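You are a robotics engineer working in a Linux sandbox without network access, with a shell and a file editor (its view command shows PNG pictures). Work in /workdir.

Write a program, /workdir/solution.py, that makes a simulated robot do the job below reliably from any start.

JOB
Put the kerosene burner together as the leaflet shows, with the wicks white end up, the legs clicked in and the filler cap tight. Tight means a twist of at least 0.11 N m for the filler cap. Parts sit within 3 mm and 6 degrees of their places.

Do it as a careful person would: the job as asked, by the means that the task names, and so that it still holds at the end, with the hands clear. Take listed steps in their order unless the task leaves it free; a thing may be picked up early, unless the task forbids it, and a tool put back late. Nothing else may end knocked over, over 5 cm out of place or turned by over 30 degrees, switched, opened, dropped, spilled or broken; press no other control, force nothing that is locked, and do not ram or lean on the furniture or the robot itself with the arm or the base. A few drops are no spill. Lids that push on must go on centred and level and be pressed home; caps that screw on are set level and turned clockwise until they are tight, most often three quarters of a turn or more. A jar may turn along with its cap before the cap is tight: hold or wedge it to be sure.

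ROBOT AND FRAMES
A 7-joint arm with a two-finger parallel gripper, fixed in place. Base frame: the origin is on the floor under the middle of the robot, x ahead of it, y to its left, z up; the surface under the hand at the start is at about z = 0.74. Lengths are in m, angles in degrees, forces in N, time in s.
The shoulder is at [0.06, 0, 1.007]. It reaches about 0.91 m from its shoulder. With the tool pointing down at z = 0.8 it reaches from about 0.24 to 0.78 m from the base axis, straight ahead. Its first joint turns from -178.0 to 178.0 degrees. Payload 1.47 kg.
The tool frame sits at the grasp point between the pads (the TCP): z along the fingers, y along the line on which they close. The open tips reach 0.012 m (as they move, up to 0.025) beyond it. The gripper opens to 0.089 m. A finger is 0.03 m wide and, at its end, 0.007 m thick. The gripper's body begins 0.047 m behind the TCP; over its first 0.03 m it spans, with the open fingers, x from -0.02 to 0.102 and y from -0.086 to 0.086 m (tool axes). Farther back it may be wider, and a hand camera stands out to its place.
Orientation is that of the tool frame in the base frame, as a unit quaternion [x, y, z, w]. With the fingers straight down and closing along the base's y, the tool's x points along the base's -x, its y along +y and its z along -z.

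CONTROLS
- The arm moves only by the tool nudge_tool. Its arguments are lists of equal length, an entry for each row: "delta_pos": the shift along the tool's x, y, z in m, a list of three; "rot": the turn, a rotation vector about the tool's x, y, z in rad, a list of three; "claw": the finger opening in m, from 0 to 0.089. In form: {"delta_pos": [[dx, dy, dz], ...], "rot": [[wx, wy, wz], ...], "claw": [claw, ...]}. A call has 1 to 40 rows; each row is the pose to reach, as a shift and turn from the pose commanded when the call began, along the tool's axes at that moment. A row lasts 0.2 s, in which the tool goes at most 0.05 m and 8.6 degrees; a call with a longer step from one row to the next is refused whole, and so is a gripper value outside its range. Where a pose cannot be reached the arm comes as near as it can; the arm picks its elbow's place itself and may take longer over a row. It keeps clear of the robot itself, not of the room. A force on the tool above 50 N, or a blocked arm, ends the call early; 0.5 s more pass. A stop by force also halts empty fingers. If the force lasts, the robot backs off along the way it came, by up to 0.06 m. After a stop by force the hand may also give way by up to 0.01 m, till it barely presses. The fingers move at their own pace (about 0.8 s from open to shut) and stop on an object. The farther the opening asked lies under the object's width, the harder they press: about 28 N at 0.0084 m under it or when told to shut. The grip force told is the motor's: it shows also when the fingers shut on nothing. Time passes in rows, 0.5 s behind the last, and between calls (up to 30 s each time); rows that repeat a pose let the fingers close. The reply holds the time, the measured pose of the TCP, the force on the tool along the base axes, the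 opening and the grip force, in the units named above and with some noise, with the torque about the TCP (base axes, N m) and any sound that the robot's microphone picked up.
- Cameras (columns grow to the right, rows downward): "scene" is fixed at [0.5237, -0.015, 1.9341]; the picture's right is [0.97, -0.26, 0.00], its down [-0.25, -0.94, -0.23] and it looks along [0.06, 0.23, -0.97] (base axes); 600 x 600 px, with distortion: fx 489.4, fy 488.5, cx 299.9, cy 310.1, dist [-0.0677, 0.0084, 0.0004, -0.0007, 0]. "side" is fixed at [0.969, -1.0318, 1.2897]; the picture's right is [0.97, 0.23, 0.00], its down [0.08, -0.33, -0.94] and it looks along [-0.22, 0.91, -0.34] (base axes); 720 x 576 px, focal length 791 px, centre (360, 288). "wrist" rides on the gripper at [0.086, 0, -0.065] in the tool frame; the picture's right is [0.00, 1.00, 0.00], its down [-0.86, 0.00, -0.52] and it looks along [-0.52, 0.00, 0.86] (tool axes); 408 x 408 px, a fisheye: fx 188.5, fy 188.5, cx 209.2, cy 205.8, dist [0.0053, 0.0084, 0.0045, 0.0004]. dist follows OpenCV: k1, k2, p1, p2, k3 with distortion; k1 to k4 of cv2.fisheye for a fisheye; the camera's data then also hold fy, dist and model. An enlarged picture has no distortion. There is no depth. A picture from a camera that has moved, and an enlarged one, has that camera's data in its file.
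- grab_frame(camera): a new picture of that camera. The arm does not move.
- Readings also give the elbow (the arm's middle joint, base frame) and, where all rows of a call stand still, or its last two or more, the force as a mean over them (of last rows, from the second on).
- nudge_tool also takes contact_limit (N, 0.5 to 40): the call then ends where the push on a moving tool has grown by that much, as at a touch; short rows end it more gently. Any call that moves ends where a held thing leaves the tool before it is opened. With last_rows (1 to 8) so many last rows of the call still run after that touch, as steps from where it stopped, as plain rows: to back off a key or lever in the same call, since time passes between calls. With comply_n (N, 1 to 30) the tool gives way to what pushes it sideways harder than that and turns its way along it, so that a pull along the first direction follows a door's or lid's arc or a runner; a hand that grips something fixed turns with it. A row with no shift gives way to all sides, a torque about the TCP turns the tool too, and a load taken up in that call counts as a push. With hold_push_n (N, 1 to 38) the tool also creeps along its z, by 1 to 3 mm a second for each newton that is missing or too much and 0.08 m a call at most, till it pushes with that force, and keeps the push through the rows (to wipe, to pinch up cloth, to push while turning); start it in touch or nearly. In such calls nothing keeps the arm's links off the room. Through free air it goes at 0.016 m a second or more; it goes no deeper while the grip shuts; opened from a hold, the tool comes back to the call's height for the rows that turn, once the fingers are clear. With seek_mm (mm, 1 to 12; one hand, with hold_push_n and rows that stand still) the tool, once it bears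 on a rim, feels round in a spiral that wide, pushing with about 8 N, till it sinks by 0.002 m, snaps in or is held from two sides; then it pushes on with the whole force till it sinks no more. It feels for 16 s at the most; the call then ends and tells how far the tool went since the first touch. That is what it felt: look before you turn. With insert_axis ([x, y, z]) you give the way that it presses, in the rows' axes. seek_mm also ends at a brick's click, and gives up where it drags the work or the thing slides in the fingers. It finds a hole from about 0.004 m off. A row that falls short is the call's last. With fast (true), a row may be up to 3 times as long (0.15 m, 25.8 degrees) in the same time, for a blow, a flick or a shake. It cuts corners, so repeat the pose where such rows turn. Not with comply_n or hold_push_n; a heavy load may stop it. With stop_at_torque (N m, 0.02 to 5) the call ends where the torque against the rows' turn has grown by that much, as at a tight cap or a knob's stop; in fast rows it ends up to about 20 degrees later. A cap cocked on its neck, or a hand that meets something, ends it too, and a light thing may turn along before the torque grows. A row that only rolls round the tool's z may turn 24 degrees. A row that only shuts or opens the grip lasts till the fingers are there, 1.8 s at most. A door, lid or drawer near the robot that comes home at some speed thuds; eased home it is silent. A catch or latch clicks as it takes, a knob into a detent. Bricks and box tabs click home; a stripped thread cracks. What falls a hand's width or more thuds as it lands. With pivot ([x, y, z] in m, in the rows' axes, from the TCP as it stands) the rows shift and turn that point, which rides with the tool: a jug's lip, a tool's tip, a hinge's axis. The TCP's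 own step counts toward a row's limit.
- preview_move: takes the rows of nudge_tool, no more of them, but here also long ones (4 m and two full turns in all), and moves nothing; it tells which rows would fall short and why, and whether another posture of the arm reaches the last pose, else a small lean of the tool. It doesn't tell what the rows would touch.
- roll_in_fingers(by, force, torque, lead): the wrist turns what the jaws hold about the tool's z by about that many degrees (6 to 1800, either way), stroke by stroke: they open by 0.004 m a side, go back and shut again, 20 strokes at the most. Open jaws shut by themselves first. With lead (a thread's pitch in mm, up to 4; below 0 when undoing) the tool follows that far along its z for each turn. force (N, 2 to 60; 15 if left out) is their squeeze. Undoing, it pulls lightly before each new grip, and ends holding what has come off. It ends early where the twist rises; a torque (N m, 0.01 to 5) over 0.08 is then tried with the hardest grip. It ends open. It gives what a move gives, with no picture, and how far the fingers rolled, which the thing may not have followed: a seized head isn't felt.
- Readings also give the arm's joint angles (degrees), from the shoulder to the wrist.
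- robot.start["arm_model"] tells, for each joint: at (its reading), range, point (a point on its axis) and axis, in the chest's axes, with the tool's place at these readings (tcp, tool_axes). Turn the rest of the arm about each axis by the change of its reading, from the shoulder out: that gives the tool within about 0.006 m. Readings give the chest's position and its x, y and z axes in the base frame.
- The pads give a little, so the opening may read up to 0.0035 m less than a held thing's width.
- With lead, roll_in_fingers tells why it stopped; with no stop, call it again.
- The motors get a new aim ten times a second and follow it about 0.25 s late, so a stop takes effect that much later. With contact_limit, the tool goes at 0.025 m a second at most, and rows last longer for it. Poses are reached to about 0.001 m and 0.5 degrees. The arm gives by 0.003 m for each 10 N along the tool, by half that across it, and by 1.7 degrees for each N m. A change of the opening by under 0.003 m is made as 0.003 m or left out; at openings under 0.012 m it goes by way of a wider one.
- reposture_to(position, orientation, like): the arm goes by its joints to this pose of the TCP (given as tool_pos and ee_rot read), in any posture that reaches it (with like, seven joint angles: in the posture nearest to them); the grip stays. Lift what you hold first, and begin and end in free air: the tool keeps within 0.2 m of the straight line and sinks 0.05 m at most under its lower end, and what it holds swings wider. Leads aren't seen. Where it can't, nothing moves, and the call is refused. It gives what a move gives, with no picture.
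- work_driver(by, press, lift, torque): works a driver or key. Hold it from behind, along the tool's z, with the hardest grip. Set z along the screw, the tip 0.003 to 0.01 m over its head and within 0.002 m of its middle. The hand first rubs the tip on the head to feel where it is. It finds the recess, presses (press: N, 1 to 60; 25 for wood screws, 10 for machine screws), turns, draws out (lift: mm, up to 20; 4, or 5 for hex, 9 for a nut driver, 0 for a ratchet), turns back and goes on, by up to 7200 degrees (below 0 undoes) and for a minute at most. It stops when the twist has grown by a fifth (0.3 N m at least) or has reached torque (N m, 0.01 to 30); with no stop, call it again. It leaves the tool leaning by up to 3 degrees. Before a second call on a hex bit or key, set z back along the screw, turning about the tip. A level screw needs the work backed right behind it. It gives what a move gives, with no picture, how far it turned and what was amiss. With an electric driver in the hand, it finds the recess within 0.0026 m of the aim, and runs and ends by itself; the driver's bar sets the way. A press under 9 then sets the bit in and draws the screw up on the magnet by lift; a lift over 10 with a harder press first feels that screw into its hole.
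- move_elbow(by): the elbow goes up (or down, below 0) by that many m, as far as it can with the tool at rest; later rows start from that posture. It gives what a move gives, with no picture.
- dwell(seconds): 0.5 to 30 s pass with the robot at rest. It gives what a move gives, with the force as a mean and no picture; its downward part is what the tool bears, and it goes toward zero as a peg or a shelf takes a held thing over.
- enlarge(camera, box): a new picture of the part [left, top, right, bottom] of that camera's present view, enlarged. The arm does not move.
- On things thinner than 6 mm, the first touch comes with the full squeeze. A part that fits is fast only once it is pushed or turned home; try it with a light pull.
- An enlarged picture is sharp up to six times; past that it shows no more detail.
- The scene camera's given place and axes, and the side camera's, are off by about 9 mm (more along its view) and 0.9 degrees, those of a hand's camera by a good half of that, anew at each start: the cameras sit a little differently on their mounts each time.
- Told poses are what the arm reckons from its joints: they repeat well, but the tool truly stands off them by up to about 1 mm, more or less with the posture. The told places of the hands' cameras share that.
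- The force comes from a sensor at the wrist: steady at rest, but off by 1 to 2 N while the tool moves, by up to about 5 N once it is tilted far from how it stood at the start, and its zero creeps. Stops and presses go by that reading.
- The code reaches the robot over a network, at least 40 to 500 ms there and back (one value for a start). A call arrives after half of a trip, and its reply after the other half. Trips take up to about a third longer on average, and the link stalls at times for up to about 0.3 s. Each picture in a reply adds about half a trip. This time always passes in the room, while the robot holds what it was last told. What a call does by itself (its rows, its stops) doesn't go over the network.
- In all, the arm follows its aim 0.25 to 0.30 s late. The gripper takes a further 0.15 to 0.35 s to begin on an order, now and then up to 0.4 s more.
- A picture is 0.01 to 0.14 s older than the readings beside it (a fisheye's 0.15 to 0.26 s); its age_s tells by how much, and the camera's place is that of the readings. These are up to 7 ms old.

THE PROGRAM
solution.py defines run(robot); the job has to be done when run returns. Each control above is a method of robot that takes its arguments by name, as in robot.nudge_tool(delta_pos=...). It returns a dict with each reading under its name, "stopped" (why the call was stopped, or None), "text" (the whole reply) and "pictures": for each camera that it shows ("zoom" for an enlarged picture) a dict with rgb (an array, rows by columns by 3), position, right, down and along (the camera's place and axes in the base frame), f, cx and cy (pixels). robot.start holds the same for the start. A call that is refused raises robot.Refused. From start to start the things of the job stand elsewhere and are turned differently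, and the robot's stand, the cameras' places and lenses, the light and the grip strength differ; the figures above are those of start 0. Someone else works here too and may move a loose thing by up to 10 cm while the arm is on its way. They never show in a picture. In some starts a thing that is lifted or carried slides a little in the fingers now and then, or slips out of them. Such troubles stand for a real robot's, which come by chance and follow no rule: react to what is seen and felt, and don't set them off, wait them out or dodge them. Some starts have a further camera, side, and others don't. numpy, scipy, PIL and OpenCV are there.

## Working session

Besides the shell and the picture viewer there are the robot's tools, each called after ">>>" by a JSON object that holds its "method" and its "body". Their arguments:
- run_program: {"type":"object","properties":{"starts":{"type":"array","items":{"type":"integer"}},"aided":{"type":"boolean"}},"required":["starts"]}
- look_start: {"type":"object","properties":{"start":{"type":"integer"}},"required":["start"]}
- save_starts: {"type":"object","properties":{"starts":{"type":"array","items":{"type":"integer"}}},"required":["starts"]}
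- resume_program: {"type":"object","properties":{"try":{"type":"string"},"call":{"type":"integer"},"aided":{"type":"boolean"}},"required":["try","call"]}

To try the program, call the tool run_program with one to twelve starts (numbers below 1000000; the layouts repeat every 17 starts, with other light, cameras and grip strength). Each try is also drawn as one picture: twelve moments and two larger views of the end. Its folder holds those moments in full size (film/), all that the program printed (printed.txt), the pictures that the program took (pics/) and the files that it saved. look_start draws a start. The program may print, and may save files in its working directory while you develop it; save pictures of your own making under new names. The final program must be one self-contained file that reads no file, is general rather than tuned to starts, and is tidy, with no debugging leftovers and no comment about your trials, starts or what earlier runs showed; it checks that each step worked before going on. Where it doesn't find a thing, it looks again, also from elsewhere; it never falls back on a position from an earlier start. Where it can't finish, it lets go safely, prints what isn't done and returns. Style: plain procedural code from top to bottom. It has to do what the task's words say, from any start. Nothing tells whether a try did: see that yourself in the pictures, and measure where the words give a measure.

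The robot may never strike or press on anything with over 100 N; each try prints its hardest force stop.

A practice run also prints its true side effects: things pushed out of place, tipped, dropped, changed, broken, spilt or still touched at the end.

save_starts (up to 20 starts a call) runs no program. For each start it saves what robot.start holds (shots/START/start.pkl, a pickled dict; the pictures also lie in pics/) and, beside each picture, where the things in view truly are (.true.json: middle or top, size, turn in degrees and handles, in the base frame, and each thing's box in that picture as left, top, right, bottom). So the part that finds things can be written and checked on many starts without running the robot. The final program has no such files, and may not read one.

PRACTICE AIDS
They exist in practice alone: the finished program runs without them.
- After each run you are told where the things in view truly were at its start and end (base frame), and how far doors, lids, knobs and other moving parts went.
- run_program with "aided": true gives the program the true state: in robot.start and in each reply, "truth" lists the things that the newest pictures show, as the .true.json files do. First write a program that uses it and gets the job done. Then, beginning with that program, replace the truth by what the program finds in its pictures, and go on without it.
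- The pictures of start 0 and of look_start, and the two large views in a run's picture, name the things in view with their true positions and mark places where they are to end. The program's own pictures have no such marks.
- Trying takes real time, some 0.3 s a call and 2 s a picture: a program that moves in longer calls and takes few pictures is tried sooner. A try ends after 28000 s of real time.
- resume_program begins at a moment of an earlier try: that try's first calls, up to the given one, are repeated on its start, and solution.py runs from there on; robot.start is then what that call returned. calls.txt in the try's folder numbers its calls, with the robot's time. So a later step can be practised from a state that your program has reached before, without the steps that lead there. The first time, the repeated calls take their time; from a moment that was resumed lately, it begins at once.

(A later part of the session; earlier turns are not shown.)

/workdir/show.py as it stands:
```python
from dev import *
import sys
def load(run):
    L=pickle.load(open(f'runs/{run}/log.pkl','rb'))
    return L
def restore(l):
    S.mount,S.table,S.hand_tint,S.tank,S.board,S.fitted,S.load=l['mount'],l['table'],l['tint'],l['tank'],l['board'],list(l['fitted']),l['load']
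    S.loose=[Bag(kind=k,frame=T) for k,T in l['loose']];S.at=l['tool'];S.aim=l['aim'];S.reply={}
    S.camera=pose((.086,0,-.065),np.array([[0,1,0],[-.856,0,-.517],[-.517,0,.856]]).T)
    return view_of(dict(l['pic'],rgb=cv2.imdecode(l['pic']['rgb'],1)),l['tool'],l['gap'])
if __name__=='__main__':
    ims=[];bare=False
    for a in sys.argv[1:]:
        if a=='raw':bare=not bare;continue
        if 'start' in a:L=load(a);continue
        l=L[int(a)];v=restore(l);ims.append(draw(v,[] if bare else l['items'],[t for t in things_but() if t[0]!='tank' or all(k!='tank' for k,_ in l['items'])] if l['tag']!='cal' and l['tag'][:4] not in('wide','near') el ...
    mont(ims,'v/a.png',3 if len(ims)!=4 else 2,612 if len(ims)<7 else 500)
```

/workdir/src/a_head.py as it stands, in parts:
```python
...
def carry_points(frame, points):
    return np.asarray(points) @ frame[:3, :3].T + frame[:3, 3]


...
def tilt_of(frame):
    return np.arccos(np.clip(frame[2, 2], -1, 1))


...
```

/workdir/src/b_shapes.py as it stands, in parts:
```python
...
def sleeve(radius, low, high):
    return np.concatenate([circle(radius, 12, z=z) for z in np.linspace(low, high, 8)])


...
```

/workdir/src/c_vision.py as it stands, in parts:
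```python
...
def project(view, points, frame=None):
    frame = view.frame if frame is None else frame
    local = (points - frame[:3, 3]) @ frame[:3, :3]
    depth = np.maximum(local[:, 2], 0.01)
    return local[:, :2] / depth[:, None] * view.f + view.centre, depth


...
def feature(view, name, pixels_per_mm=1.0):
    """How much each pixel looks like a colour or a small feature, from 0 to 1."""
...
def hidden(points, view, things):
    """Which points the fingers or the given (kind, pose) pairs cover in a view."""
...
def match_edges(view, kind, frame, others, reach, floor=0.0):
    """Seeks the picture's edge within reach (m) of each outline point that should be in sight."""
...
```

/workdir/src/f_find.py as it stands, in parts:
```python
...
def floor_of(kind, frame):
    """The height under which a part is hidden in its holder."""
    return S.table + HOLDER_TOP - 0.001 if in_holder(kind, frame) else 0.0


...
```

>>> {"method": "run_program", "body": {"starts": [117,121,123,124,125,126]}}

```text
start 117: the program ran to its end; ended at 624 s after 311 calls; force stops 0; side effects: ks leg2 on the floor; picture: runs/028_start117/film.png
truly, at the start (base frame, m): kerosene tank middle [0.667, 0.144, 0.788], turned 132.0 degrees; wick tube middle [0.291, 0.209, 0.771], turned -39.0 degrees; wick tube middle [0.324, 0.183, 0.771], turned -39.0 degrees; wick tube middle [0.356, 0.157, 0.771], turned -39.0 degrees; wick tube middle [0.317, 0.242, 0.771], turned -39.0 degrees; wick tube middle [0.35, 0.216, 0.771], turned -39.0 degrees; wick tube middle [0.383, 0.19, 0.771], turned -39.0 degrees; inner flame tube middle [0.389, 0.377, 0.775], turned -156.0 degrees; outer flame tube middle [0.459, 0.263, 0.778], turned -79.0 degrees; burner jacket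 middle [0.577, 0.489, 0.788], turned 0.0 degrees; flame spreader middle [0.82, -0.322, 0.752], turned -118.0 degrees; pot ring middle [0.872, -0.052, 0.756], turned -34.0 degrees; burner leg middle [0.643, -0.12, 0.813], turned -49.0 degrees; burner leg middle [0.676, -0.158, 0.813], turned -49.0 degrees; burner leg middle [0.709, -0.195, 0.813], turned -49.0 degrees; filler cap middle [0.508, 0.066, 0.748], turned -177.0 degrees
truly, at the end (base frame, m): kerosene tank middle [0.668, 0.144, 0.788], turned 132.0 degrees; wick tube middle [0.642, 0.168, 0.833], turned -80.0 degrees; wick tube middle [0.631, 0.135, 0.833], turned -1.0 degrees; wick tube middle [0.355, 0.158, 0.771], turned -39.0 degrees; wick tube middle [0.317, 0.244, 0.771], turned -39.0 degrees; wick tube middle [0.349, 0.217, 0.771], turned -39.0 degrees; wick tube middle [0.382, 0.191, 0.771], turned -39.0 degrees; inner flame tube middle [0.389, 0.377, 0.775], turned -156.0 degrees; outer flame tube middle [0.459, 0.263, 0.778], turned -79.0 degrees; burner jacket middle [0.577, 0.489, 0.788], turned 0.0 degrees; flame spreader middle [0.82, -0.322, 0.752], turned -118.0 degrees; pot ring middle [0.872, -0.052, 0.756], turned -34.0 degrees; burner leg middle [0.757, 0.112, 0.869], turned -6.0 degrees; burner leg middle [0.645, 0.237, 0.869], turned 62.0 degrees; burner leg middle [0.505, -0.76, 0.008], turned -20.0 degrees; filler cap middle [0.508, 0.066, 0.748], turned -177.0 degrees
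wick:1m0r0x wick:1m0r0x leg:2m0r0x leg:2m0r0x leg:5m0r0x!FAIL

start 121: the program ran to its end; ended at 775 s after 417 calls; force stops 0; side effects: none; picture: runs/028_start121/film.png
truly, at the start (base frame, m): kerosene tank middle [0.66, 0.146, 0.788], turned -133.0 degrees; wick tube middle [0.298, 0.213, 0.771], turned -56.0 degrees; wick tube middle [0.321, 0.178, 0.771], turned -56.0 degrees; wick tube middle [0.345, 0.143, 0.771], turned -56.0 degrees; wick tube middle [0.333, 0.236, 0.771], turned -56.0 degrees; wick tube middle [0.356, 0.202, 0.771], turned -56.0 degrees; wick tube middle [0.379, 0.167, 0.771], turned -56.0 degrees; inner flame tube middle [0.428, 0.251, 0.775], turned 30.0 degrees; outer flame tube middle [0.574, 0.389, 0.778], turned 119.0 degrees; burner jacket middle [0.305, 0.45, 0.788], turned -179.0 degrees; flame spreader middle [0.824, -0.287, 0.752], turned -83.0 degrees; pot ring middle [0.876, -0.085, 0.756], turned -42.0 degrees; burner leg middle [0.633, -0.084, 0.813], turned -49.0 degrees; burner leg middle [0.665, -0.122, 0.813], turned -49.0 degrees; burner leg middle [0.698, -0.159, 0.813], turned -49.0 degrees; filler cap middle [0.535, 0.002, 0.748], turned 165.0 degrees
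truly, at the end (base frame, m): kerosene tank middle [0.661, 0.146, 0.788], turned -132.0 degrees; wick tube middle [0.64, 0.118, 0.833], turned -140.0 degrees; wick tube middle [0.322, 0.182, 0.766], turned -156.0 degrees; wick tube middle [0.178, 0.012, 0.052], turned 113.0 degrees; wick tube middle [0.331, 0.236, 0.771], turned -56.0 degrees; wick tube middle [0.674, 0.11, 0.833], turned -53.0 degrees; wick tube middle [0.379, 0.166, 0.771], turned -56.0 degrees; inner flame tube middle [0.428, 0.251, 0.775], turned 30.0 degrees; outer flame tube middle [0.574, 0.389, 0.778], turned 119.0 degrees; burner jacket middle [0.305, 0.45, 0.788], turned -179.0 degrees; flame spreader middle [0.824, -0.287, 0.752], turned -83.0 degrees; pot ring middle [0.876, -0.085, 0.756], turned -42.0 degrees; burner leg middle [0.735, 0.078, 0.869], turned -8.0 degrees; burner leg middle [0.685, 0.238, 0.869], turned -72.0 degrees; burner leg middle [0.571, 0.114, 0.869], turned -6.0 degrees; filler cap middle [0.535, 0.002, 0.748], turned 165.0 degrees
wick:2m0r0x wick:1m0r0x leg:2m0r0x leg:2m0r0x leg:2m0r0x

start 123: the program ran to its end; ended at 1112 s after 490 calls; force stops 0; side effects: none; picture: runs/028_start123/film.png
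truly, at the start (base frame, m): kerosene tank middle [0.387, 0.375, 0.788], turned -37.0 degrees; wick tube middle [0.112, 0.513, 0.771], turned -38.0 degrees; wick tube middle [0.144, 0.487, 0.771], turned -38.0 degrees; wick tube middle [0.177, 0.461, 0.771], turned -38.0 degrees; wick tube middle [0.138, 0.546, 0.771], turned -38.0 degrees; wick tube middle [0.171, 0.52, 0.771], turned -38.0 degrees; wick tube middle [0.203, 0.494, 0.771], turned -38.0 degrees; inner flame tube middle [0.017, 0.59, 0.775], turned -151.0 degrees; outer flame tube middle [0.426, 0.684, 0.778], turned 93.0 degrees; burner jacket middle [0.131, 0.687, 0.788], turned -133.0 degrees; flame spreader middle [0.556, 0.023, 0.752], turned 145.0 degrees; pot ring middle [0.661, 0.205, 0.756], turned -45.0 degrees; burner leg middle [0.419, 0.144, 0.813], turned -38.0 degrees; burner leg middle [0.458, 0.114, 0.813], turned -38.0 degrees; burner leg middle [0.498, 0.083, 0.813], turned -38.0 degrees; filler cap middle [0.743, 0.062, 0.748], turned 85.0 degrees
truly, at the end (base frame, m): kerosene tank middle [0.389, 0.376, 0.788], turned -36.0 degrees; wick tube middle [0.423, 0.393, 0.833], turned -53.0 degrees; wick tube middle [0.139, 0.493, 0.766], turned 41.0 degrees; wick tube middle [0.431, 0.307, 0.802], turned -102.0 degrees; wick tube middle [0.138, 0.546, 0.771], turned -39.0 degrees; wick tube middle [0.419, 0.358, 0.833], turned -76.0 degrees; wick tube middle [0.187, 0.508, 0.766], turned 51.0 degrees; inner flame tube middle [0.017, 0.59, 0.775], turned -151.0 degrees; outer flame tube middle [0.426, 0.684, 0.778], turned 93.0 degrees; burner jacket middle [0.131, 0.687, 0.788], turned -133.0 degrees; flame spreader middle [0.556, 0.023, 0.752], turned 145.0 degrees; pot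 ring middle [0.661, 0.205, 0.756], turned -45.0 degrees; burner leg middle [0.448, 0.457, 0.869], turned 12.0 degrees; burner leg middle [0.43, 0.29, 0.869], turned 19.0 degrees; burner leg middle [0.477, 0.085, 0.817], turned 9.0 degrees; filler cap middle [0.743, 0.062, 0.748], turned 85.0 degrees
wick:2m0r0x wick:1m0r0x leg:2m0r0x leg:2m0r0x leg:5m0r0x!FAIL

start 124: the program ran to its end; ended at 563 s after 293 calls; force stops 0; side effects: none; picture: runs/028_start124/film.png
truly, at the start (base frame, m): kerosene tank middle [0.578, 0.25, 0.788], turned -48.0 degrees; wick tube middle [0.261, 0.317, 0.771], turned -40.0 degrees; wick tube middle [0.293, 0.29, 0.771], turned -40.0 degrees; wick tube middle [0.326, 0.263, 0.771], turned -40.0 degrees; wick tube middle [0.288, 0.349, 0.771], turned -40.0 degrees; wick tube middle [0.32, 0.322, 0.771], turned -40.0 degrees; wick tube middle [0.352, 0.295, 0.771], turned -40.0 degrees; inner flame tube middle [0.286, 0.457, 0.775], turned 137.0 degrees; outer flame tube middle [0.521, 0.49, 0.778], turned -112.0 degrees; burner jacket middle [0.422, 0.657, 0.788], turned -38.0 degrees; flame spreader middle [0.772, -0.171, 0.752], turned -89.0 degrees; pot ring middle [0.824, 0.102, 0.756], turned -48.0 degrees; burner leg middle [0.604, 0.029, 0.813], turned -42.0 degrees; burner leg middle [0.641, -0.004, 0.813], turned -42.0 degrees; burner leg middle [0.678, -0.038, 0.813], turned -42.0 degrees; filler cap middle [0.725, -0.083, 0.748], turned 76.0 degrees
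truly, at the end (base frame, m): kerosene tank middle [0.578, 0.25, 0.788], turned -48.0 degrees; wick tube middle [0.261, 0.317, 0.771], turned -40.0 degrees; wick tube middle [0.604, 0.227, 0.833], turned -95.0 degrees; wick tube middle [0.615, 0.259, 0.833], turned -26.0 degrees; wick tube middle [0.288, 0.349, 0.771], turned -40.0 degrees; wick tube middle [0.32, 0.322, 0.771], turned -23.0 degrees; wick tube middle [0.352, 0.295, 0.771], turned -40.0 degrees; inner flame tube middle [0.286, 0.457, 0.775], turned 137.0 degrees; outer flame tube middle [0.521, 0.49, 0.778], turned -112.0 degrees; burner jacket middle [0.422, 0.657, 0.788], turned -38.0 degrees; flame spreader middle [0.772, -0.171, 0.752], turned -89.0 degrees; pot ring middle [0.824, 0.102, 0.756], turned -48.0 degrees; burner leg middle [0.654, 0.318, 0.869], turned -2.0 degrees; burner leg middle [0.601, 0.158, 0.869], turned -32.0 degrees; burner leg middle [0.489, 0.284, 0.869], turned 7.0 degrees; filler cap middle [0.725, -0.083, 0.748], turned 76.0 degrees
wick:1m0r0x wick:1m0r0x leg:2m0r0x leg:2m0r0x leg:2m0r0x

start 125: the program ran to its end; ended at 645 s after 321 calls; force stops 0; side effects: ks leg2 on the floor; picture: runs/028_start125/film.png
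truly, at the start (base frame, m): kerosene tank middle [0.642, -0.172, 0.788], turned 83.0 degrees; wick tube middle [0.449, 0.092, 0.771], turned -90.0 degrees; wick tube middle [0.448, 0.05, 0.771], turned -90.0 degrees; wick tube middle [0.448, 0.008, 0.771], turned -90.0 degrees; wick tube middle [0.491, 0.092, 0.771], turned -90.0 degrees; wick tube middle [0.49, 0.05, 0.771], turned -90.0 degrees; wick tube middle [0.49, 0.008, 0.771], turned -90.0 degrees; inner flame tube middle [0.495, 0.259, 0.775], turned -135.0 degrees; outer flame tube middle [0.747, 0.056, 0.778], turned 180.0 degrees; burner jacket middle [0.631, 0.22, 0.788], turned 72.0 degrees; flame spreader middle [0.479, -0.654, 0.752], turned -16.0 degrees; pot ring middle [0.679, -0.489, 0.756], turned -93.0 degrees; burner leg middle [0.497, -0.352, 0.813], turned -92.0 degrees; burner leg middle [0.495, -0.402, 0.813], turned -92.0 degrees; burner leg middle [0.493, -0.452, 0.813], turned -92.0 degrees; filler cap middle [0.448, -0.54, 0.748], turned 89.0 degrees
truly, at the end (base frame, m): kerosene tank middle [0.642, -0.172, 0.788], turned 83.0 degrees; wick tube middle [0.448, 0.093, 0.771], turned -90.0 degrees; wick tube middle [0.61, -0.15, 0.833], turned -84.0 degrees; wick tube middle [0.642, -0.137, 0.833], turned -116.0 degrees; wick tube middle [0.49, 0.093, 0.771], turned -91.0 degrees; wick tube middle [0.49, 0.051, 0.771], turned -91.0 degrees; wick tube middle [0.49, 0.009, 0.771], turned -91.0 degrees; inner flame tube middle [0.495, 0.259, 0.775], turned -135.0 degrees; outer flame tube middle [0.747, 0.056, 0.778], turned 180.0 degrees; burner jacket middle [0.631, 0.22, 0.788], turned 72.0 degrees; flame spreader middle [0.479, -0.654, 0.752], turned -16.0 degrees; pot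 ring middle [0.679, -0.489, 0.756], turned -93.0 degrees; burner leg middle [0.675, -0.261, 0.869], turned -56.0 degrees; burner leg middle [0.697, -0.094, 0.869], turned -41.0 degrees; burner leg middle [0.286, -0.378, 0.008], turned -93.0 degrees; filler cap middle [0.448, -0.54, 0.748], turned 89.0 degrees
wick:1m0r0x wick:1m0r0x leg:2m0r0x leg:2m0r0x leg:5m1r0x!FAIL

start 126: the program ran to its end; ended at 763 s after 364 calls; force stops 0; side effects: none; picture: runs/028_start126/film.png
truly, at the start (base frame, m): kerosene tank middle [0.415, 0.405, 0.788], turned 130.0 degrees; wick tube middle [0.201, 0.58, 0.771], turned -65.0 degrees; wick tube middle [0.219, 0.542, 0.771], turned -65.0 degrees; wick tube middle [0.236, 0.504, 0.771], turned -65.0 degrees; wick tube middle [0.239, 0.598, 0.771], turned -65.0 degrees; wick tube middle [0.257, 0.56, 0.771], turned -65.0 degrees; wick tube middle [0.274, 0.522, 0.771], turned -65.0 degrees; inner flame tube middle [0.033, 0.518, 0.775], turned -25.0 degrees; outer flame tube middle [0.345, 0.64, 0.778], turned -33.0 degrees; burner jacket middle [0.087, 0.666, 0.788], turned 8.0 degrees; flame spreader middle [0.645, 0.037, 0.752], turned 64.0 degrees; pot ring middle [0.713, 0.237, 0.756], turned -41.0 degrees; burner leg middle [0.485, 0.192, 0.813], turned -47.0 degrees; burner leg middle [0.519, 0.156, 0.813], turned -47.0 degrees; burner leg middle [0.553, 0.119, 0.813], turned -47.0 degrees; filler cap middle [0.563, -0.009, 0.748], turned 32.0 degrees
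truly, at the end (base frame, m): kerosene tank middle [0.415, 0.405, 0.788], turned 130.0 degrees; wick tube middle [0.201, 0.58, 0.771], turned -65.0 degrees; wick tube middle [0.219, 0.542, 0.771], turned -65.0 degrees; wick tube middle [0.391, 0.428, 0.833], turned -108.0 degrees; wick tube middle [0.239, 0.598, 0.771], turned -65.0 degrees; wick tube middle [0.257, 0.56, 0.771], turned -65.0 degrees; wick tube middle [0.379, 0.396, 0.833], turned -52.0 degrees; inner flame tube middle [0.033, 0.518, 0.775], turned -25.0 degrees; outer flame tube middle [0.345, 0.64, 0.778], turned -33.0 degrees; burner jacket middle [0.087, 0.666, 0.788], turned 8.0 degrees; flame spreader middle [0.645, 0.037, 0.752], turned 64.0 degrees; pot ring middle [0.713, 0.237, 0.756], turned -41.0 degrees; burner leg middle [0.396, 0.498, 0.869], turned 24.0 degrees; burner leg middle [0.471, 0.097, 0.758], turned 95.0 degrees; burner leg middle [0.548, 0.111, 0.767], turned -61.0 degrees; filler cap middle [0.563, -0.009, 0.748], turned 32.0 degrees
wick:1m0r0x wick:1m0r0x leg:2m0r0x leg:5m3r0x!FAIL
```

```bash
cd /workdir && for s in 121 123; do echo == $s; sed -n '/DROP wick/,/DROP leg/p' runs/028_start$s/log.txt | grep -v "find \(ring\|inner\|outer\|jacket\|cap\|spreader\)" | cut -c1-130 | head -42; done; grep -h "leaning" runs/028_start*/log.txt | awk '$4>0.6 && $5>3{print $3,$4,$5}' | tr '\n' ';'
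```

```text
== 121
[79] DROP wick 0.03
[79] MISHAP dropped wick
[83] #10 scene
[83] survey [('spreader', [0.828, -0.282]), ('cap', [0.536, 0.004]), ('ring', [0.878, -0.078]), ('jacket', [0.3, 0.447]), ('outer'
[94]   leaning wick 0.75 3.80
[94]   find wick [0.78, 0.67, 0.84, 0.76, 0.67, 0.67, 0.0]
[94] #11 wide wick
[106] #12 near wick 0.81 [-0.6  1.5 -0. ]
[112] gripped wick 0.0121 27.80 lean 0
[121] #13 high wick tank 0.92 [-0.2 -1.1] -0.5
[123] #14 low wick tank 0.97 [ 0.1 -0. ] -0.0
[128] insert wick True short 25.1 [0.3, 0.2, 0.5] 0.0121
[129] #15 low wick tank 0.96 [ 0.2 -0.2] -0.0
[133] insert wick True short 24.9 [0.1, 0.0, 0.5] 0.0121
[134] #16 low wick tank 0.96 [-0.2 -0. ] 0.0
[139] insert wick True short 24.8 [0.1, -0.1, 0.6] 0.0121
[140] #17 low wick tank 0.97 [0.2 0.1] 0.0
[145] insert wick True short 25.1 [0.3, 0.0, 1.2] 0.0121
[146] #18 low wick tank 0.96 [-0.1  0. ] -0.0
[150] insert wick True short 25.2 [0.4, 0.3, 0.5] 0.0121
[152] #19 low wick tank 0.96 [ 0. -0.] 0.0
[156] insert wick True short 25.3 [-0.1, 0.0, 0.9] 0.0121
[157] #20 low wick tank 0.97 [0.3 0.1] 0.0
[162] insert wick True short 25.1 [0.1, 0.1, 1.0] 0.0121
[163] #21 low wick tank 0.95 [-0.   0.1] 0.0
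[168] insert wick True short 24.5 [0.2, 0.6, 1.0] 0.0121
[169] #22 low wick tank 0.96 [-0.   0.2] 0.0
[173] insert wick True short 24.4 [0.4, -0.2, 1.0] 0.0121
[175] #23 low wick tank 0.96 [-0.  -0.1] -0.0
[179] insert wick True short 24.8 [0.3, -0.1, 0.8] 0.0121
[180] #24 low wick tank 0.96 [-0.1  0. ] 0.0
[185] insert wick True short 24.3 [0.2, -0.1, -0.1] 0.0121
[186] #25 low wick tank 0.96 [-0.2 -0.4] -0.0
[191] insert wick True short 18.5 [0.2, 0.0, 0.3] 0.0121
[192] #26 low wick tank 0.96 [0.  0.2] -0.0
[198] insert wick True short 18.3 [-0.1, -0.1, 0.4] 0.0121
[199] #27 low wick tank 0.96 [ 0.1 -0.1] -0.0
[204] insert wick True short 17.8 [-0.3, 0.1, 0.7] 0.0117
[206] #28 low wick tank 0.96 [0.  0.1] 0.0
[211] insert wick True short 17.3 [0.0, 0.0, 0.6] 0.0117
[212] MISHAP the wick does not go on to its place
[219] #29 down
== 123
[83] DROP wick 0.03
[83] MISHAP dropped wick
[88] #10 scene
[88] survey [('spreader', [0.559, 0.017]), ('cap', [0.745, 0.061]), ('ring', [0.665, 0.201]), ('jacket', [0.134, 0.687]), ('outer'
[107]   leaning wick 0.00 13.57
[107]   find wick [0.8, 0.78, 0.8, 0.81, 0.47, 0.61, 0.03, 0.0]
[107] #11 wide wick
[122] #12 near wick 0.84 [-0.322  0.109  0.019]
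[129] gripped wick 0.012 23.80 lean 0
[139] #13 high wick tank 0.94 [-0.6  0.4] -0.7
[142] #14 low wick tank 0.97 [0.3 0.4] -0.0
[148] insert wick True short 23.4 [-0.1, -0.4, 0.3] 0.012
[149] #15 low wick tank 0.96 [-0.1 -0.4] 0.0
[154] insert wick True short 23.5 [-0.1, -0.2, 0.5] 0.012
[156] #16 low wick tank 0.97 [0.1 0. ] -0.0
[161] insert wick True short 23.0 [-0.3, 0.1, 1.0] 0.012
[163] #17 low wick tank 0.97 [-0.1 -0. ] 0.0
[168] insert wick True short 23.1 [0.3, 0.2, 1.1] 0.0116
[170] #18 low wick tank 0.96 [-0.  0.] -0.0
[175] insert wick True short 23.7 [-0.1, -0.2, 0.4] 0.0116
[177] #19 low wick tank 0.97 [0.2 0.1] -0.0
[182] insert wick True short 23.5 [-0.2, -0.5, 0.3] 0.0116
[184] #20 low wick tank 0.97 [-0.2 -0.1] -0.0
[189] insert wick True short 23.3 [-0.3, -0.6, 0.6] 0.0116
[190] #21 low wick tank 0.97 [-0.1 -0. ] -0.0
[196] insert wick True short 23.0 [-0.3, -0.2, 0.4] 0.0116
[198] #22 low wick tank 0.97 [0.1 0.1] 0.0
[203] insert wick True short 22.7 [-0.1, -0.2, 1.3] 0.0116
[205] #23 low wick tank 0.97 [-0.   0.4] 0.0
[210] insert wick True short 22.9 [-0.1, -0.1, 0.6] 0.0116
[212] #24 low wick tank 0.97 [ 0.2 -0.3] -0.0
[217] insert wick True short 22.8 [-0.1, -0.5, 0.3] 0.0116
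[219] #25 low wick tank 0.97 [-0.1  0. ] 0.0
[224] insert wick True short 22.6 [-0.2, -0.4, 0.4] 0.0116
[226] #26 low wick tank 0.98 [-0.1  0.5] -0.0
[231] insert wick True short 22.5 [-0.2, -0.6, 0.5] 0.0116
[233] #27 low wick tank 0.96 [ 0.  -0.5] 0.0
[238] insert wick True short 22.2 [-0.3, -0.5, 0.4] 0.0116
[240] #28 low wick tank 0.96 [-0.   0.3] -0.0
[246] insert wick True short 21.8 [0.0, -0.3, 0.5] 0.0116
[247] MISHAP the wick does not go on to its place
[256] #29 down
wick 0.84 3.51;leg 0.86 9.25;wick 0.75 3.80;leg 0.83 20.57;leg 0.79 20.34;wick 0.80 4.70;leg 0.73 3.29;
```

```bash
cd /workdir && python3 show.py raw 028_start121 11 12 14 028_start123 11 12 14
```

```text
(no output)
```

View /workdir/v/a.png

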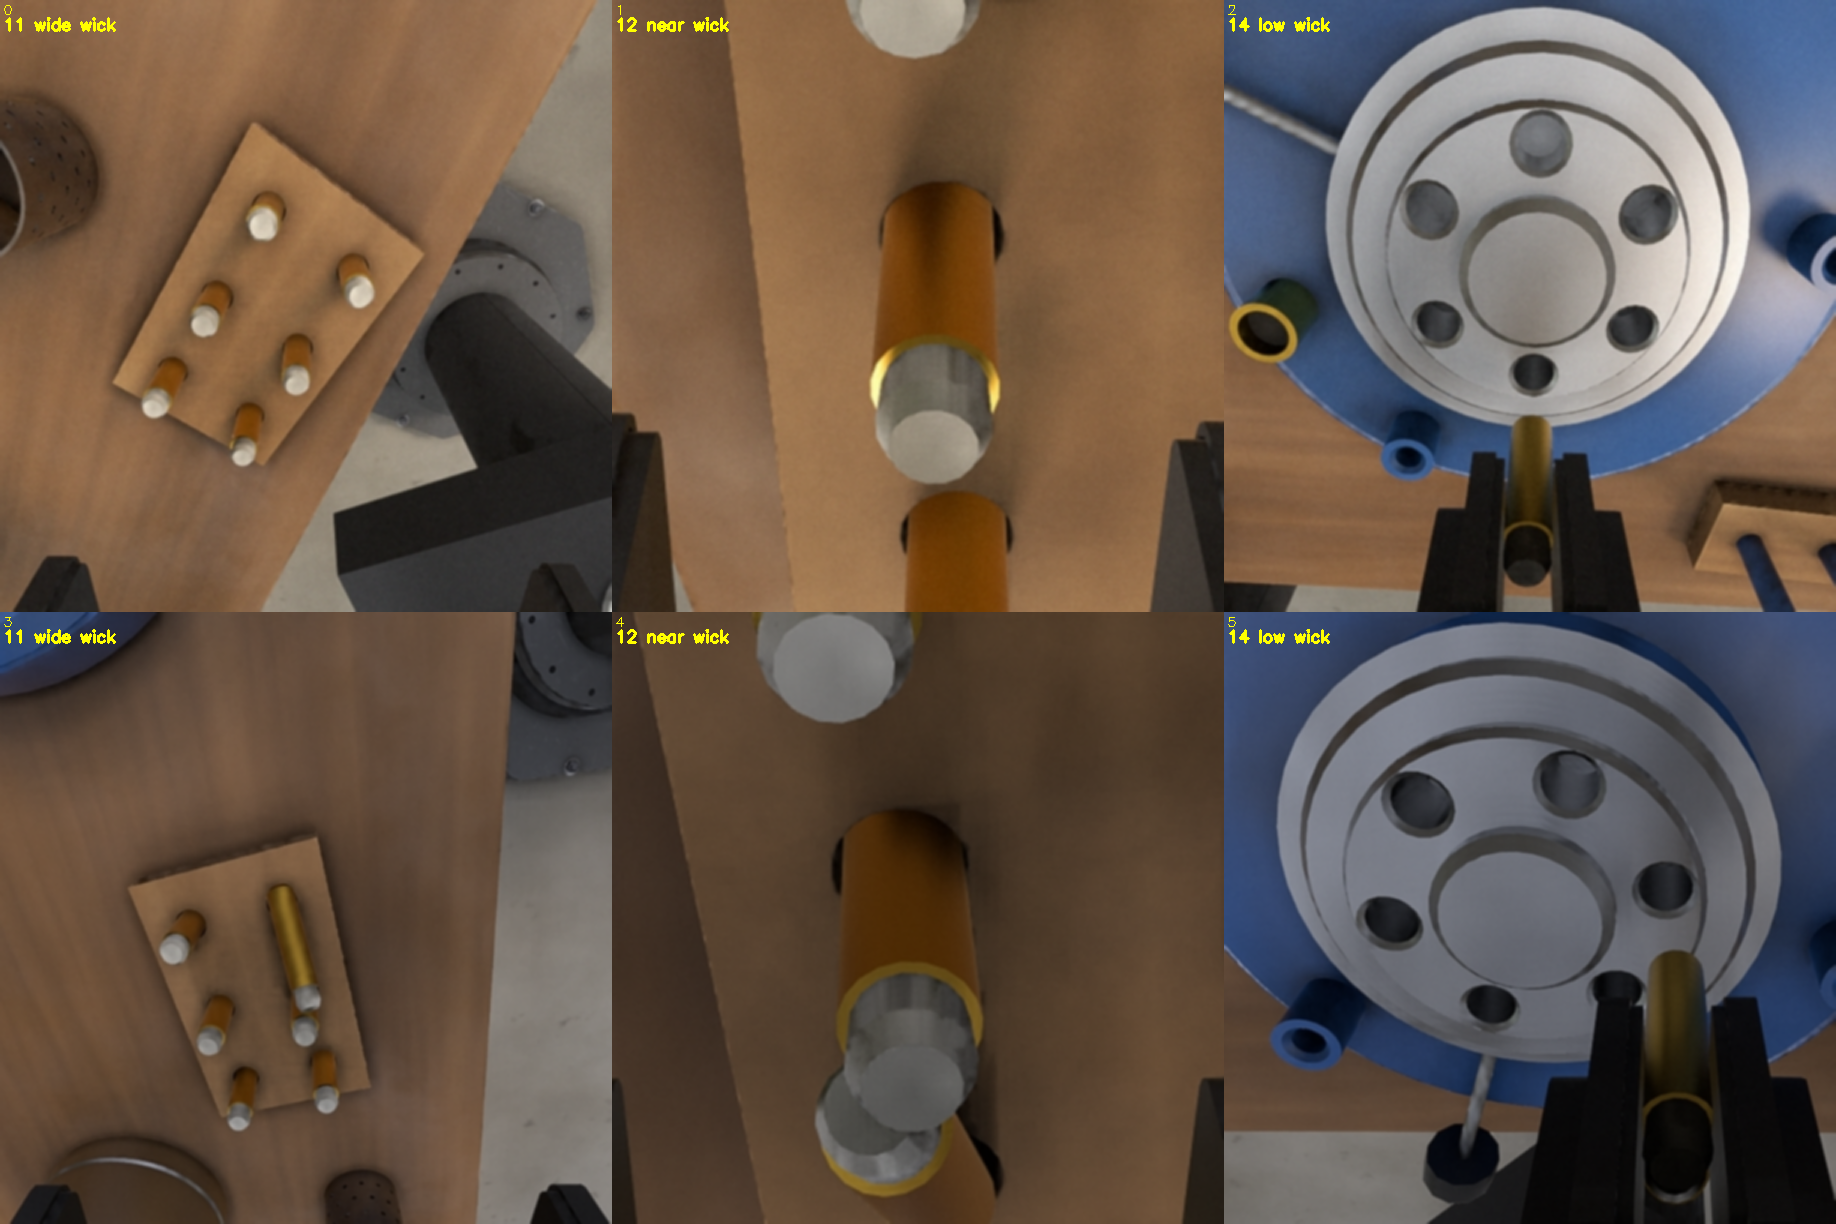

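```bash
cd /workdir && for s in 117 123 125 126; do echo == $s; n=$(grep -n "DROP leg" runs/028_start$s/log.txt | tail -1 | cut -d: -f1); tail -n +$n runs/028_start$s/log.txt | grep -v "find \|survey\|scene\|sweep\|low leg\|lying1\|set down" | cut -c1-110 | head -24; done; grep -B1 -A9 "leaning leg 0.86\|leaning leg 0.73 3" runs/028_start*/log.txt | cut -c10-120 | grep -v "find \|high\|low"
```

```text
== 117
[502] DROP leg 0.00
[502] MISHAP dropped leg
[534]   leaning leg 0.00 0.00
[534] #58 wide leg
[534] moved leg 0.16
[542]   leaning leg 0.00 0.00
[542] #59 wide leg
[542] moved leg 0.04
[548]   leaning leg 0.07 32.62
[548] #60 wide leg
[548] lying? leg 0.56 [0.347, 0.215]
[548] lying? leg 0.56 [0.32, 0.194]
[548] lying? leg 0.56 [0.35, 0.242]
[548] MISHAP the burner leg was not found
[582]   leaning leg 0.00 0.00
[582] #64 wide leg
[582] moved leg 0.16
[589]   leaning leg 0.00 0.00
[589] #65 wide leg
[589] moved leg 0.03
[594]   leaning leg 0.09 30.86
[594] #66 wide leg
[594] lying? leg 0.56 [0.347, 0.215]
[594] lying? leg 0.56 [0.32, 0.194]
== 123
[868] DROP leg 0.04
[868] MISHAP dropped leg
[869] refused it found no way there; nothing moved
[891]   leaning leg 0.00 0.00
[891] #75 wide leg
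[897] #76 near leg 0.53 [11.2  1.2  0. ]
[905]   leaning leg 0.00 0.00
[905] #77 wide leg
[905] lying? leg 0.63 [0.534, 0.416]
[925] #79 lying2 leg 0.01 89.98
[925] lying? leg 0.60 [0.528, 0.317]
[925] lying? leg 0.60 [0.48, 0.23]
[925] MISHAP the burner leg was not found
[929] refused it found no way there; nothing moved
[951]   leaning leg 0.00 0.00
[951] #81 wide leg
[964] #82 near leg 0.23 [-6.8  9.5  0. ]
[974]   leaning leg 0.00 0.00
[974] #83 wide leg
[974] lying? leg 0.63 [0.534, 0.416]
[988] #85 lying2 leg 0.01 89.98
[988] lying? leg 0.60 [0.528, 0.317]
[988] lying? leg 0.59 [0.489, 0.503]
[988] MISHAP the burner leg was not found
== 125
[539] DROP leg 0.04
[539] MISHAP dropped leg
[558]   leaning leg 0.13 20.99
[558] #54 wide leg
[558] lying? leg 0.66 [0.764, -0.323]
[570] #56 lying2 leg 0.00 90.00
[570] lying? leg 0.57 [0.326, -0.212]
[570] lying? leg 0.57 [0.683, -0.329]
[570] MISHAP the burner leg was not found
[592]   leaning leg 0.13 18.87
[592] #58 wide leg
[592] lying? leg 0.67 [0.764, -0.323]
[604] #60 lying2 leg 0.00 90.00
[604] lying? leg 0.57 [0.326, -0.212]
[604] lying? leg 0.56 [0.734, -0.311]
[604] MISHAP the burner leg was not found
[626]   leaning leg 0.04 24.43
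[626] #62 wide leg
[626] lying? leg 0.67 [0.764, -0.323]
[639] #64 lying2 leg 0.00 90.00
[639] lying? leg 0.57 [0.734, -0.311]
[639] lying? leg 0.56 [0.683, -0.329]
[639] MISHAP the burner leg was not found
[639] FAILED leg
== 126
[380] DROP leg 0.02
[380] MISHAP dropped leg
[381] refused it found no way there; nothing moved
[392]   leaning leg 0.15 29.60
[392] #41 wide leg
[397]   leaning leg 0.36 24.18
[397] #42 wide leg
[397] lying? leg 1.03 [0.499, 0.062]
[410] #44 lying2 leg 0.43 104.42
[410] rising 4.13 [85, (-149, np.float64(0.391)), (-50, np.float64(0.313))]
[437] gripped leg 0.0145 27.90 lean 85
[437] joints [ 24.9   6.5  -9.1 151.1  63.3  10.8  92.1]
[439] STOPPED stopped in row 6: the held thing left the tool; the commanded pose is now the measured one
[439] MISHAP the burner leg slipped out of the fingers
[442] refused it found no way there; nothing moved
[454]   leaning leg 0.00 23.07
[454] #46 wide leg
[459]   leaning leg 0.07 16.45
[459] #47 wide leg
[459] lying? leg 1.03 [0.499, 0.062]
[472] #49 lying2 leg 0.54 80.70
[472] rising 0.22 [50, (32, np.float64(0.135)), (-42, np.float64(0.349))]
[492] gripped leg 0.0145 27.90 lean 50
[492] joints [ 16.2  35.4   0.5  98.5 -13.4  74.6 -18.7]
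start117/log.txt-[473] survey [('cap', [0.51, 0.065]), ('ring', [0.872, -0.049]), ('jacket', [0.579, 0.488]), (
start117/log.txt:[484]   leaning leg 0.86 9.25
start117/log.txt-[484] #53 wide leg
start117/log.txt-[491] #54 near leg 0.92 [0.6 1.6 0.1]
start117/log.txt-[497] gripped leg 0.0149 21.70 lean 0
start117/log.txt-[502] HEARD ['heard: thud, thud']
start117/log.txt-[502] DROP leg 0.00
start117/log.txt-[502] MISHAP dropped leg
start117/log.txt-[506] #55 scene
start117/log.txt-[506] survey [('cap', [0.51, 0.065]), ('ring', [0.872, -0.049]), ('jacket', [0.579, 0.488]), (

start121/log.txt:[473]   leaning leg 0.86 0.19
start121/log.txt-[473] #48 wide leg
start121/log.txt-[477] #49 near leg 0.95 [ 0.471 -0.038 -0.02 ]
start121/log.txt-[484] gripped leg 0.0143 27.30 lean 10
start121/log.txt-[489] DROP leg 0.03
start121/log.txt-[489] MISHAP dropped leg
start121/log.txt-[494] #50 scene
start121/log.txt-[494] survey [('spreader', [0.828, -0.282]), ('cap', [0.536, 0.004]), ('ring', [0.878, -0.078]

start121/log.txt:[697]   leaning leg 0.86 0.14
start121/log.txt-[697] #68 wide leg
start121/log.txt-[702] #69 near leg 0.92 [ 0.586  0.081 -0.081]
start121/log.txt-[709] gripped leg 0.0147 28.20 lean 0
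start121/log.txt-[715] DROP leg 0.04
start121/log.txt-[715] MISHAP dropped leg
start121/log.txt-[719] #70 scene
start121/log.txt-[719] survey [('spreader', [0.828, -0.282]), ('cap', [0.536, 0.004]), ('ring', [0.878, -0.078]

start125/log.txt:[336]   leaning leg 0.73 3.29
start125/log.txt-[336] #37 wide leg
start125/log.txt-[340] #38 near leg 0.81 [-0.246 -0.892  0.045]
start125/log.txt-[347] gripped leg 0.0147 27.70 lean 5
start125/log.txt-[352] DROP leg 0.01
start125/log.txt-[352] MISHAP dropped leg
start125/log.txt-[355] #39 scene
start125/log.txt-[355] survey [('spreader', [0.476, -0.659]), ('cap', [0.444, -0.543]), ('ring', [0.68, -0.491]
```

```bash
cd /workdir && grep -n "leaning leg 0.[6-9]" -A4 runs/028_start123/log.txt | grep -v "find " | cut -c1-90 | tail -12; sed -n '/492. gripped/,$p' runs/028_start126/log.txt | grep -v "find \|survey\|scene\|sweep\|low leg\|lying1\|set down" | cut -c1-110 | head -30;  python3 show.py raw 028_start123 75 76 77 raw 028_start126 44 49 50 && python3 -c "
import cv2;a=cv2.imread('v/a.png');cv2.imwrite('v/a.png',cv2.resize(a,None,fx=.7,fy=.7,interpolation=cv2.INTER_AREA))"
```

```text
192:[757]   leaning leg 0.83 20.57
194-[757] #64 wide leg
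195-[757] moved leg 0.05
197:[766]   leaning leg 0.79 20.34
199-[766] #65 wide leg
200-[772] #66 near leg 0.80 [-0.858  1.358  0.086]
201-[780] gripped leg 0.0148 23.40 lean 0
--
220:[848]   leaning leg 0.83 0.21
222-[848] #72 wide leg
223-[853] #73 near leg 0.92 [ 0.485  0.157 -0.01 ]
224-[861] gripped leg 0.0148 23.90 lean 0
[492] gripped leg 0.0145 27.90 lean 50
[492] joints [ 16.2  35.4   0.5  98.5 -13.4  74.6 -18.7]
[511] #50 down
[531]   leaning leg 0.54 3.37
[531] #51 wide leg
[536] #52 near leg 0.70 [ 7.8  1.9 -0. ]
[542] gripped leg 0.0147 27.70 lean 0
[551] #53 high leg tank 0.76 [ 0.2 -0.5] 0.1
[560] insert leg True short -0.8 [-0.2, 0.4, 0.6] 0.0147
[563] push 18 short -1.0 [0.9, 1.8, -0.3]
[566] push 21 short -1.2 [0.1, 0.8, 0.9]
[574] insert leg True short -1.1 [0.0, 0.4, 0.1] 0.0145
[576] push 18 short -1.5 [0.1, 0.7, 0.5]
[579] push 21 short -1.8 [-0.3, 0.4, 1.1]
[587] insert leg True short 8.2 [0.0, 0.5, 0.4] 0.0147
[590] push 18 short 7.1 [-0.2, 0.2, 0.6]
[593] push 21 short 4.4 [-0.3, 0.6, 0.2]
[601] insert leg False short -10.1 [0.0, 0.6, -0.2] 0.0145
[610] insert leg False short -10.0 [-0.1, 0.6, -0.2] 0.0145
[618] insert leg False short -10.1 [-0.3, 0.5, -0.2] 0.0145
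[627] insert leg False short -9.5 [-0.3, 0.7, 0.0] 0.0145
[636] insert leg False short -10.3 [0.0, 0.6, -0.2] 0.0145
[644] insert leg False short -9.7 [-0.2, 0.9, -0.1] 0.0145
[653] insert leg False short -9.7 [0.0, 0.7, -0.1] 0.0145
[662] insert leg False short -10.4 [-0.3, 0.7, 0.0] 0.0145
[670] insert leg False short -9.5 [-0.1, 0.6, -0.1] 0.0145
[679] insert leg False short -10.1 [-0.3, 0.7, -0.2] 0.0145
[688] insert leg False short -9.8 [-0.2, 0.4, -0.1] 0.0145
[696] insert leg False short -9.9 [-0.3, 0.4, -0.3] 0.0145
[698] MISHAP the burner leg does not go on to its place
```

View /workdir/v/a.png

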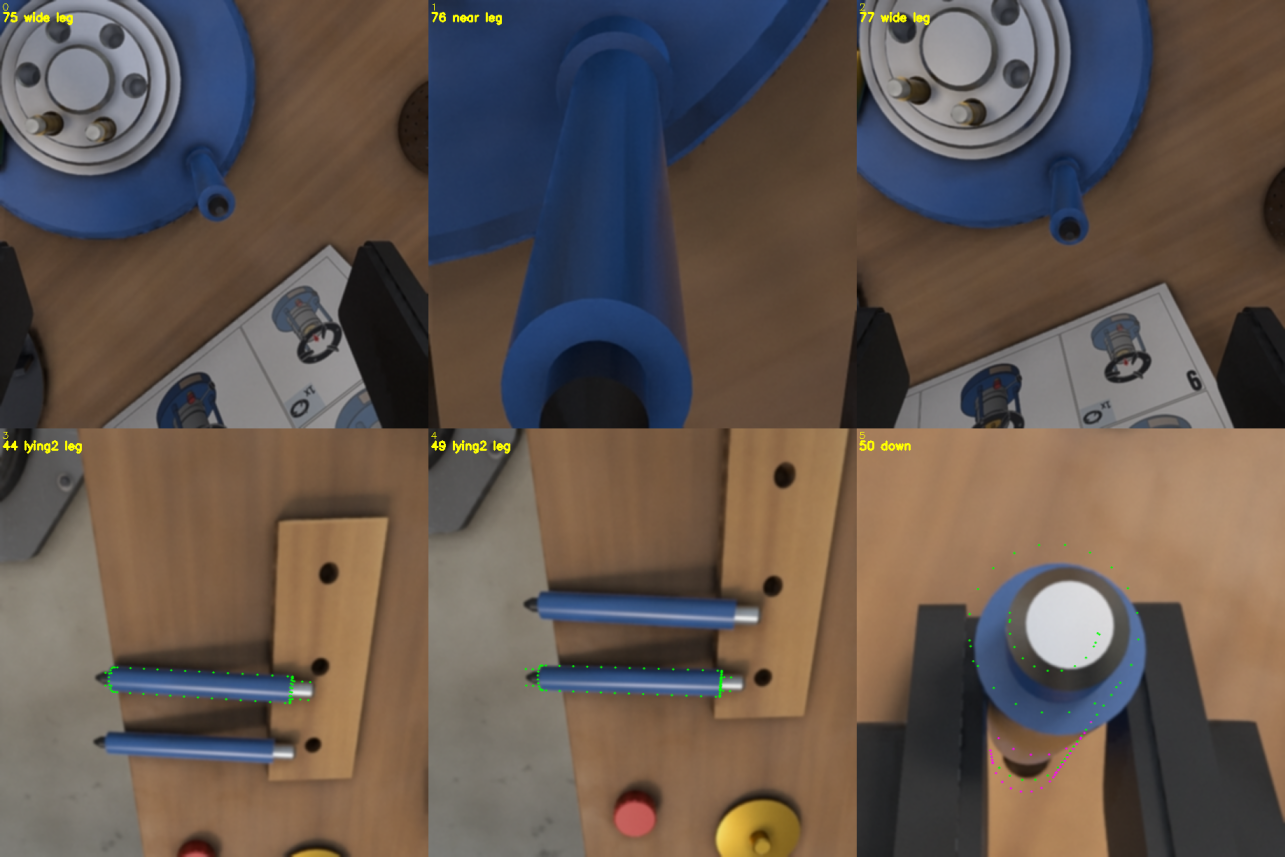

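```bash
cd /workdir && cat > t_pin.py <<'E'
from show import *
pin=sleeve(0.003,0.125,0.131)
out={}
for f in sorted(glob.glob('runs/02[02]_start*/log.pkl'))+sorted(glob.glob('runs/02[78]_start*/log.pkl')):
    L=pickle.load(open(f,'rb'))
    for i,l in enumerate(L):
        if l['tag'] in('wide leg','near leg','lying2 leg'):
            v=restore(l)
            for k,F in l['items']:
                if k!='leg' or (l['tag']=='lying2 leg' and tilt_of(F)<1):continue
                P=carry_points(F,pin);P=P[~hidden(P,v,[])]
                if len(P)<3:continue
                px=project(v,P)[0].astype(np.float32)
                g=lambda n:cv2.remap(feature(v,n),px[:,:1],px[:,1:],cv2.INTER_LINEAR).mean()
                m=match_edges(v,k,F,[],.0008,floor_of(k,F))
                if m is not None and m.support>(.3 if 'lying' in l['tag'] else .55):
                    out.setdefault(l['tag'],[]).append((g('dark'),g('white'),f[5:17],i))
for t,a in out.items():
    a.sort();d=np.array([x[:2] for x in a]);print(t,len(a),'dark',np.percentile(d[:,0],[0,5,25,50,100]).round(2),'white',np.percentile(d[:,1],[0,50,95,100]).round(2),[(round(float(x[0]),2),round(float(x[1]),2),x[2],x[3]) for x in a[:4]])
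E
python3 t_pin.py
```

```text
wide leg 270 dark [0.01 0.66 0.77 0.83 0.95] white [0.   0.05 0.15 0.55] [(0.01, 0.08, '027_start122', 115), (0.02, 0.55, '028_start126', 51), (0.04, 0.02, '027_start122', 91), (0.11, 0.11, '027_start122', 90)]
near leg 125 dark [0.05 0.84 0.87 0.91 0.99] white [0.   0.   0.02 0.37] [(0.05, 0.37, '027_start119', 114), (0.7, 0.21, '028_start126', 52), (0.75, 0.0, '027_start122', 71), (0.77, 0.0, '028_start123', 66)]
lying2 leg 10 dark [0.   0.13 0.36 0.6  0.89] white [0.   0.04 0.61 0.9 ] [(0.0, 0.9, '028_start126', 49), (0.3, 0.02, '027_start119', 131), (0.35, 0.26, '028_start126', 44), (0.41, 0.04, '027_start119', 120)]
```

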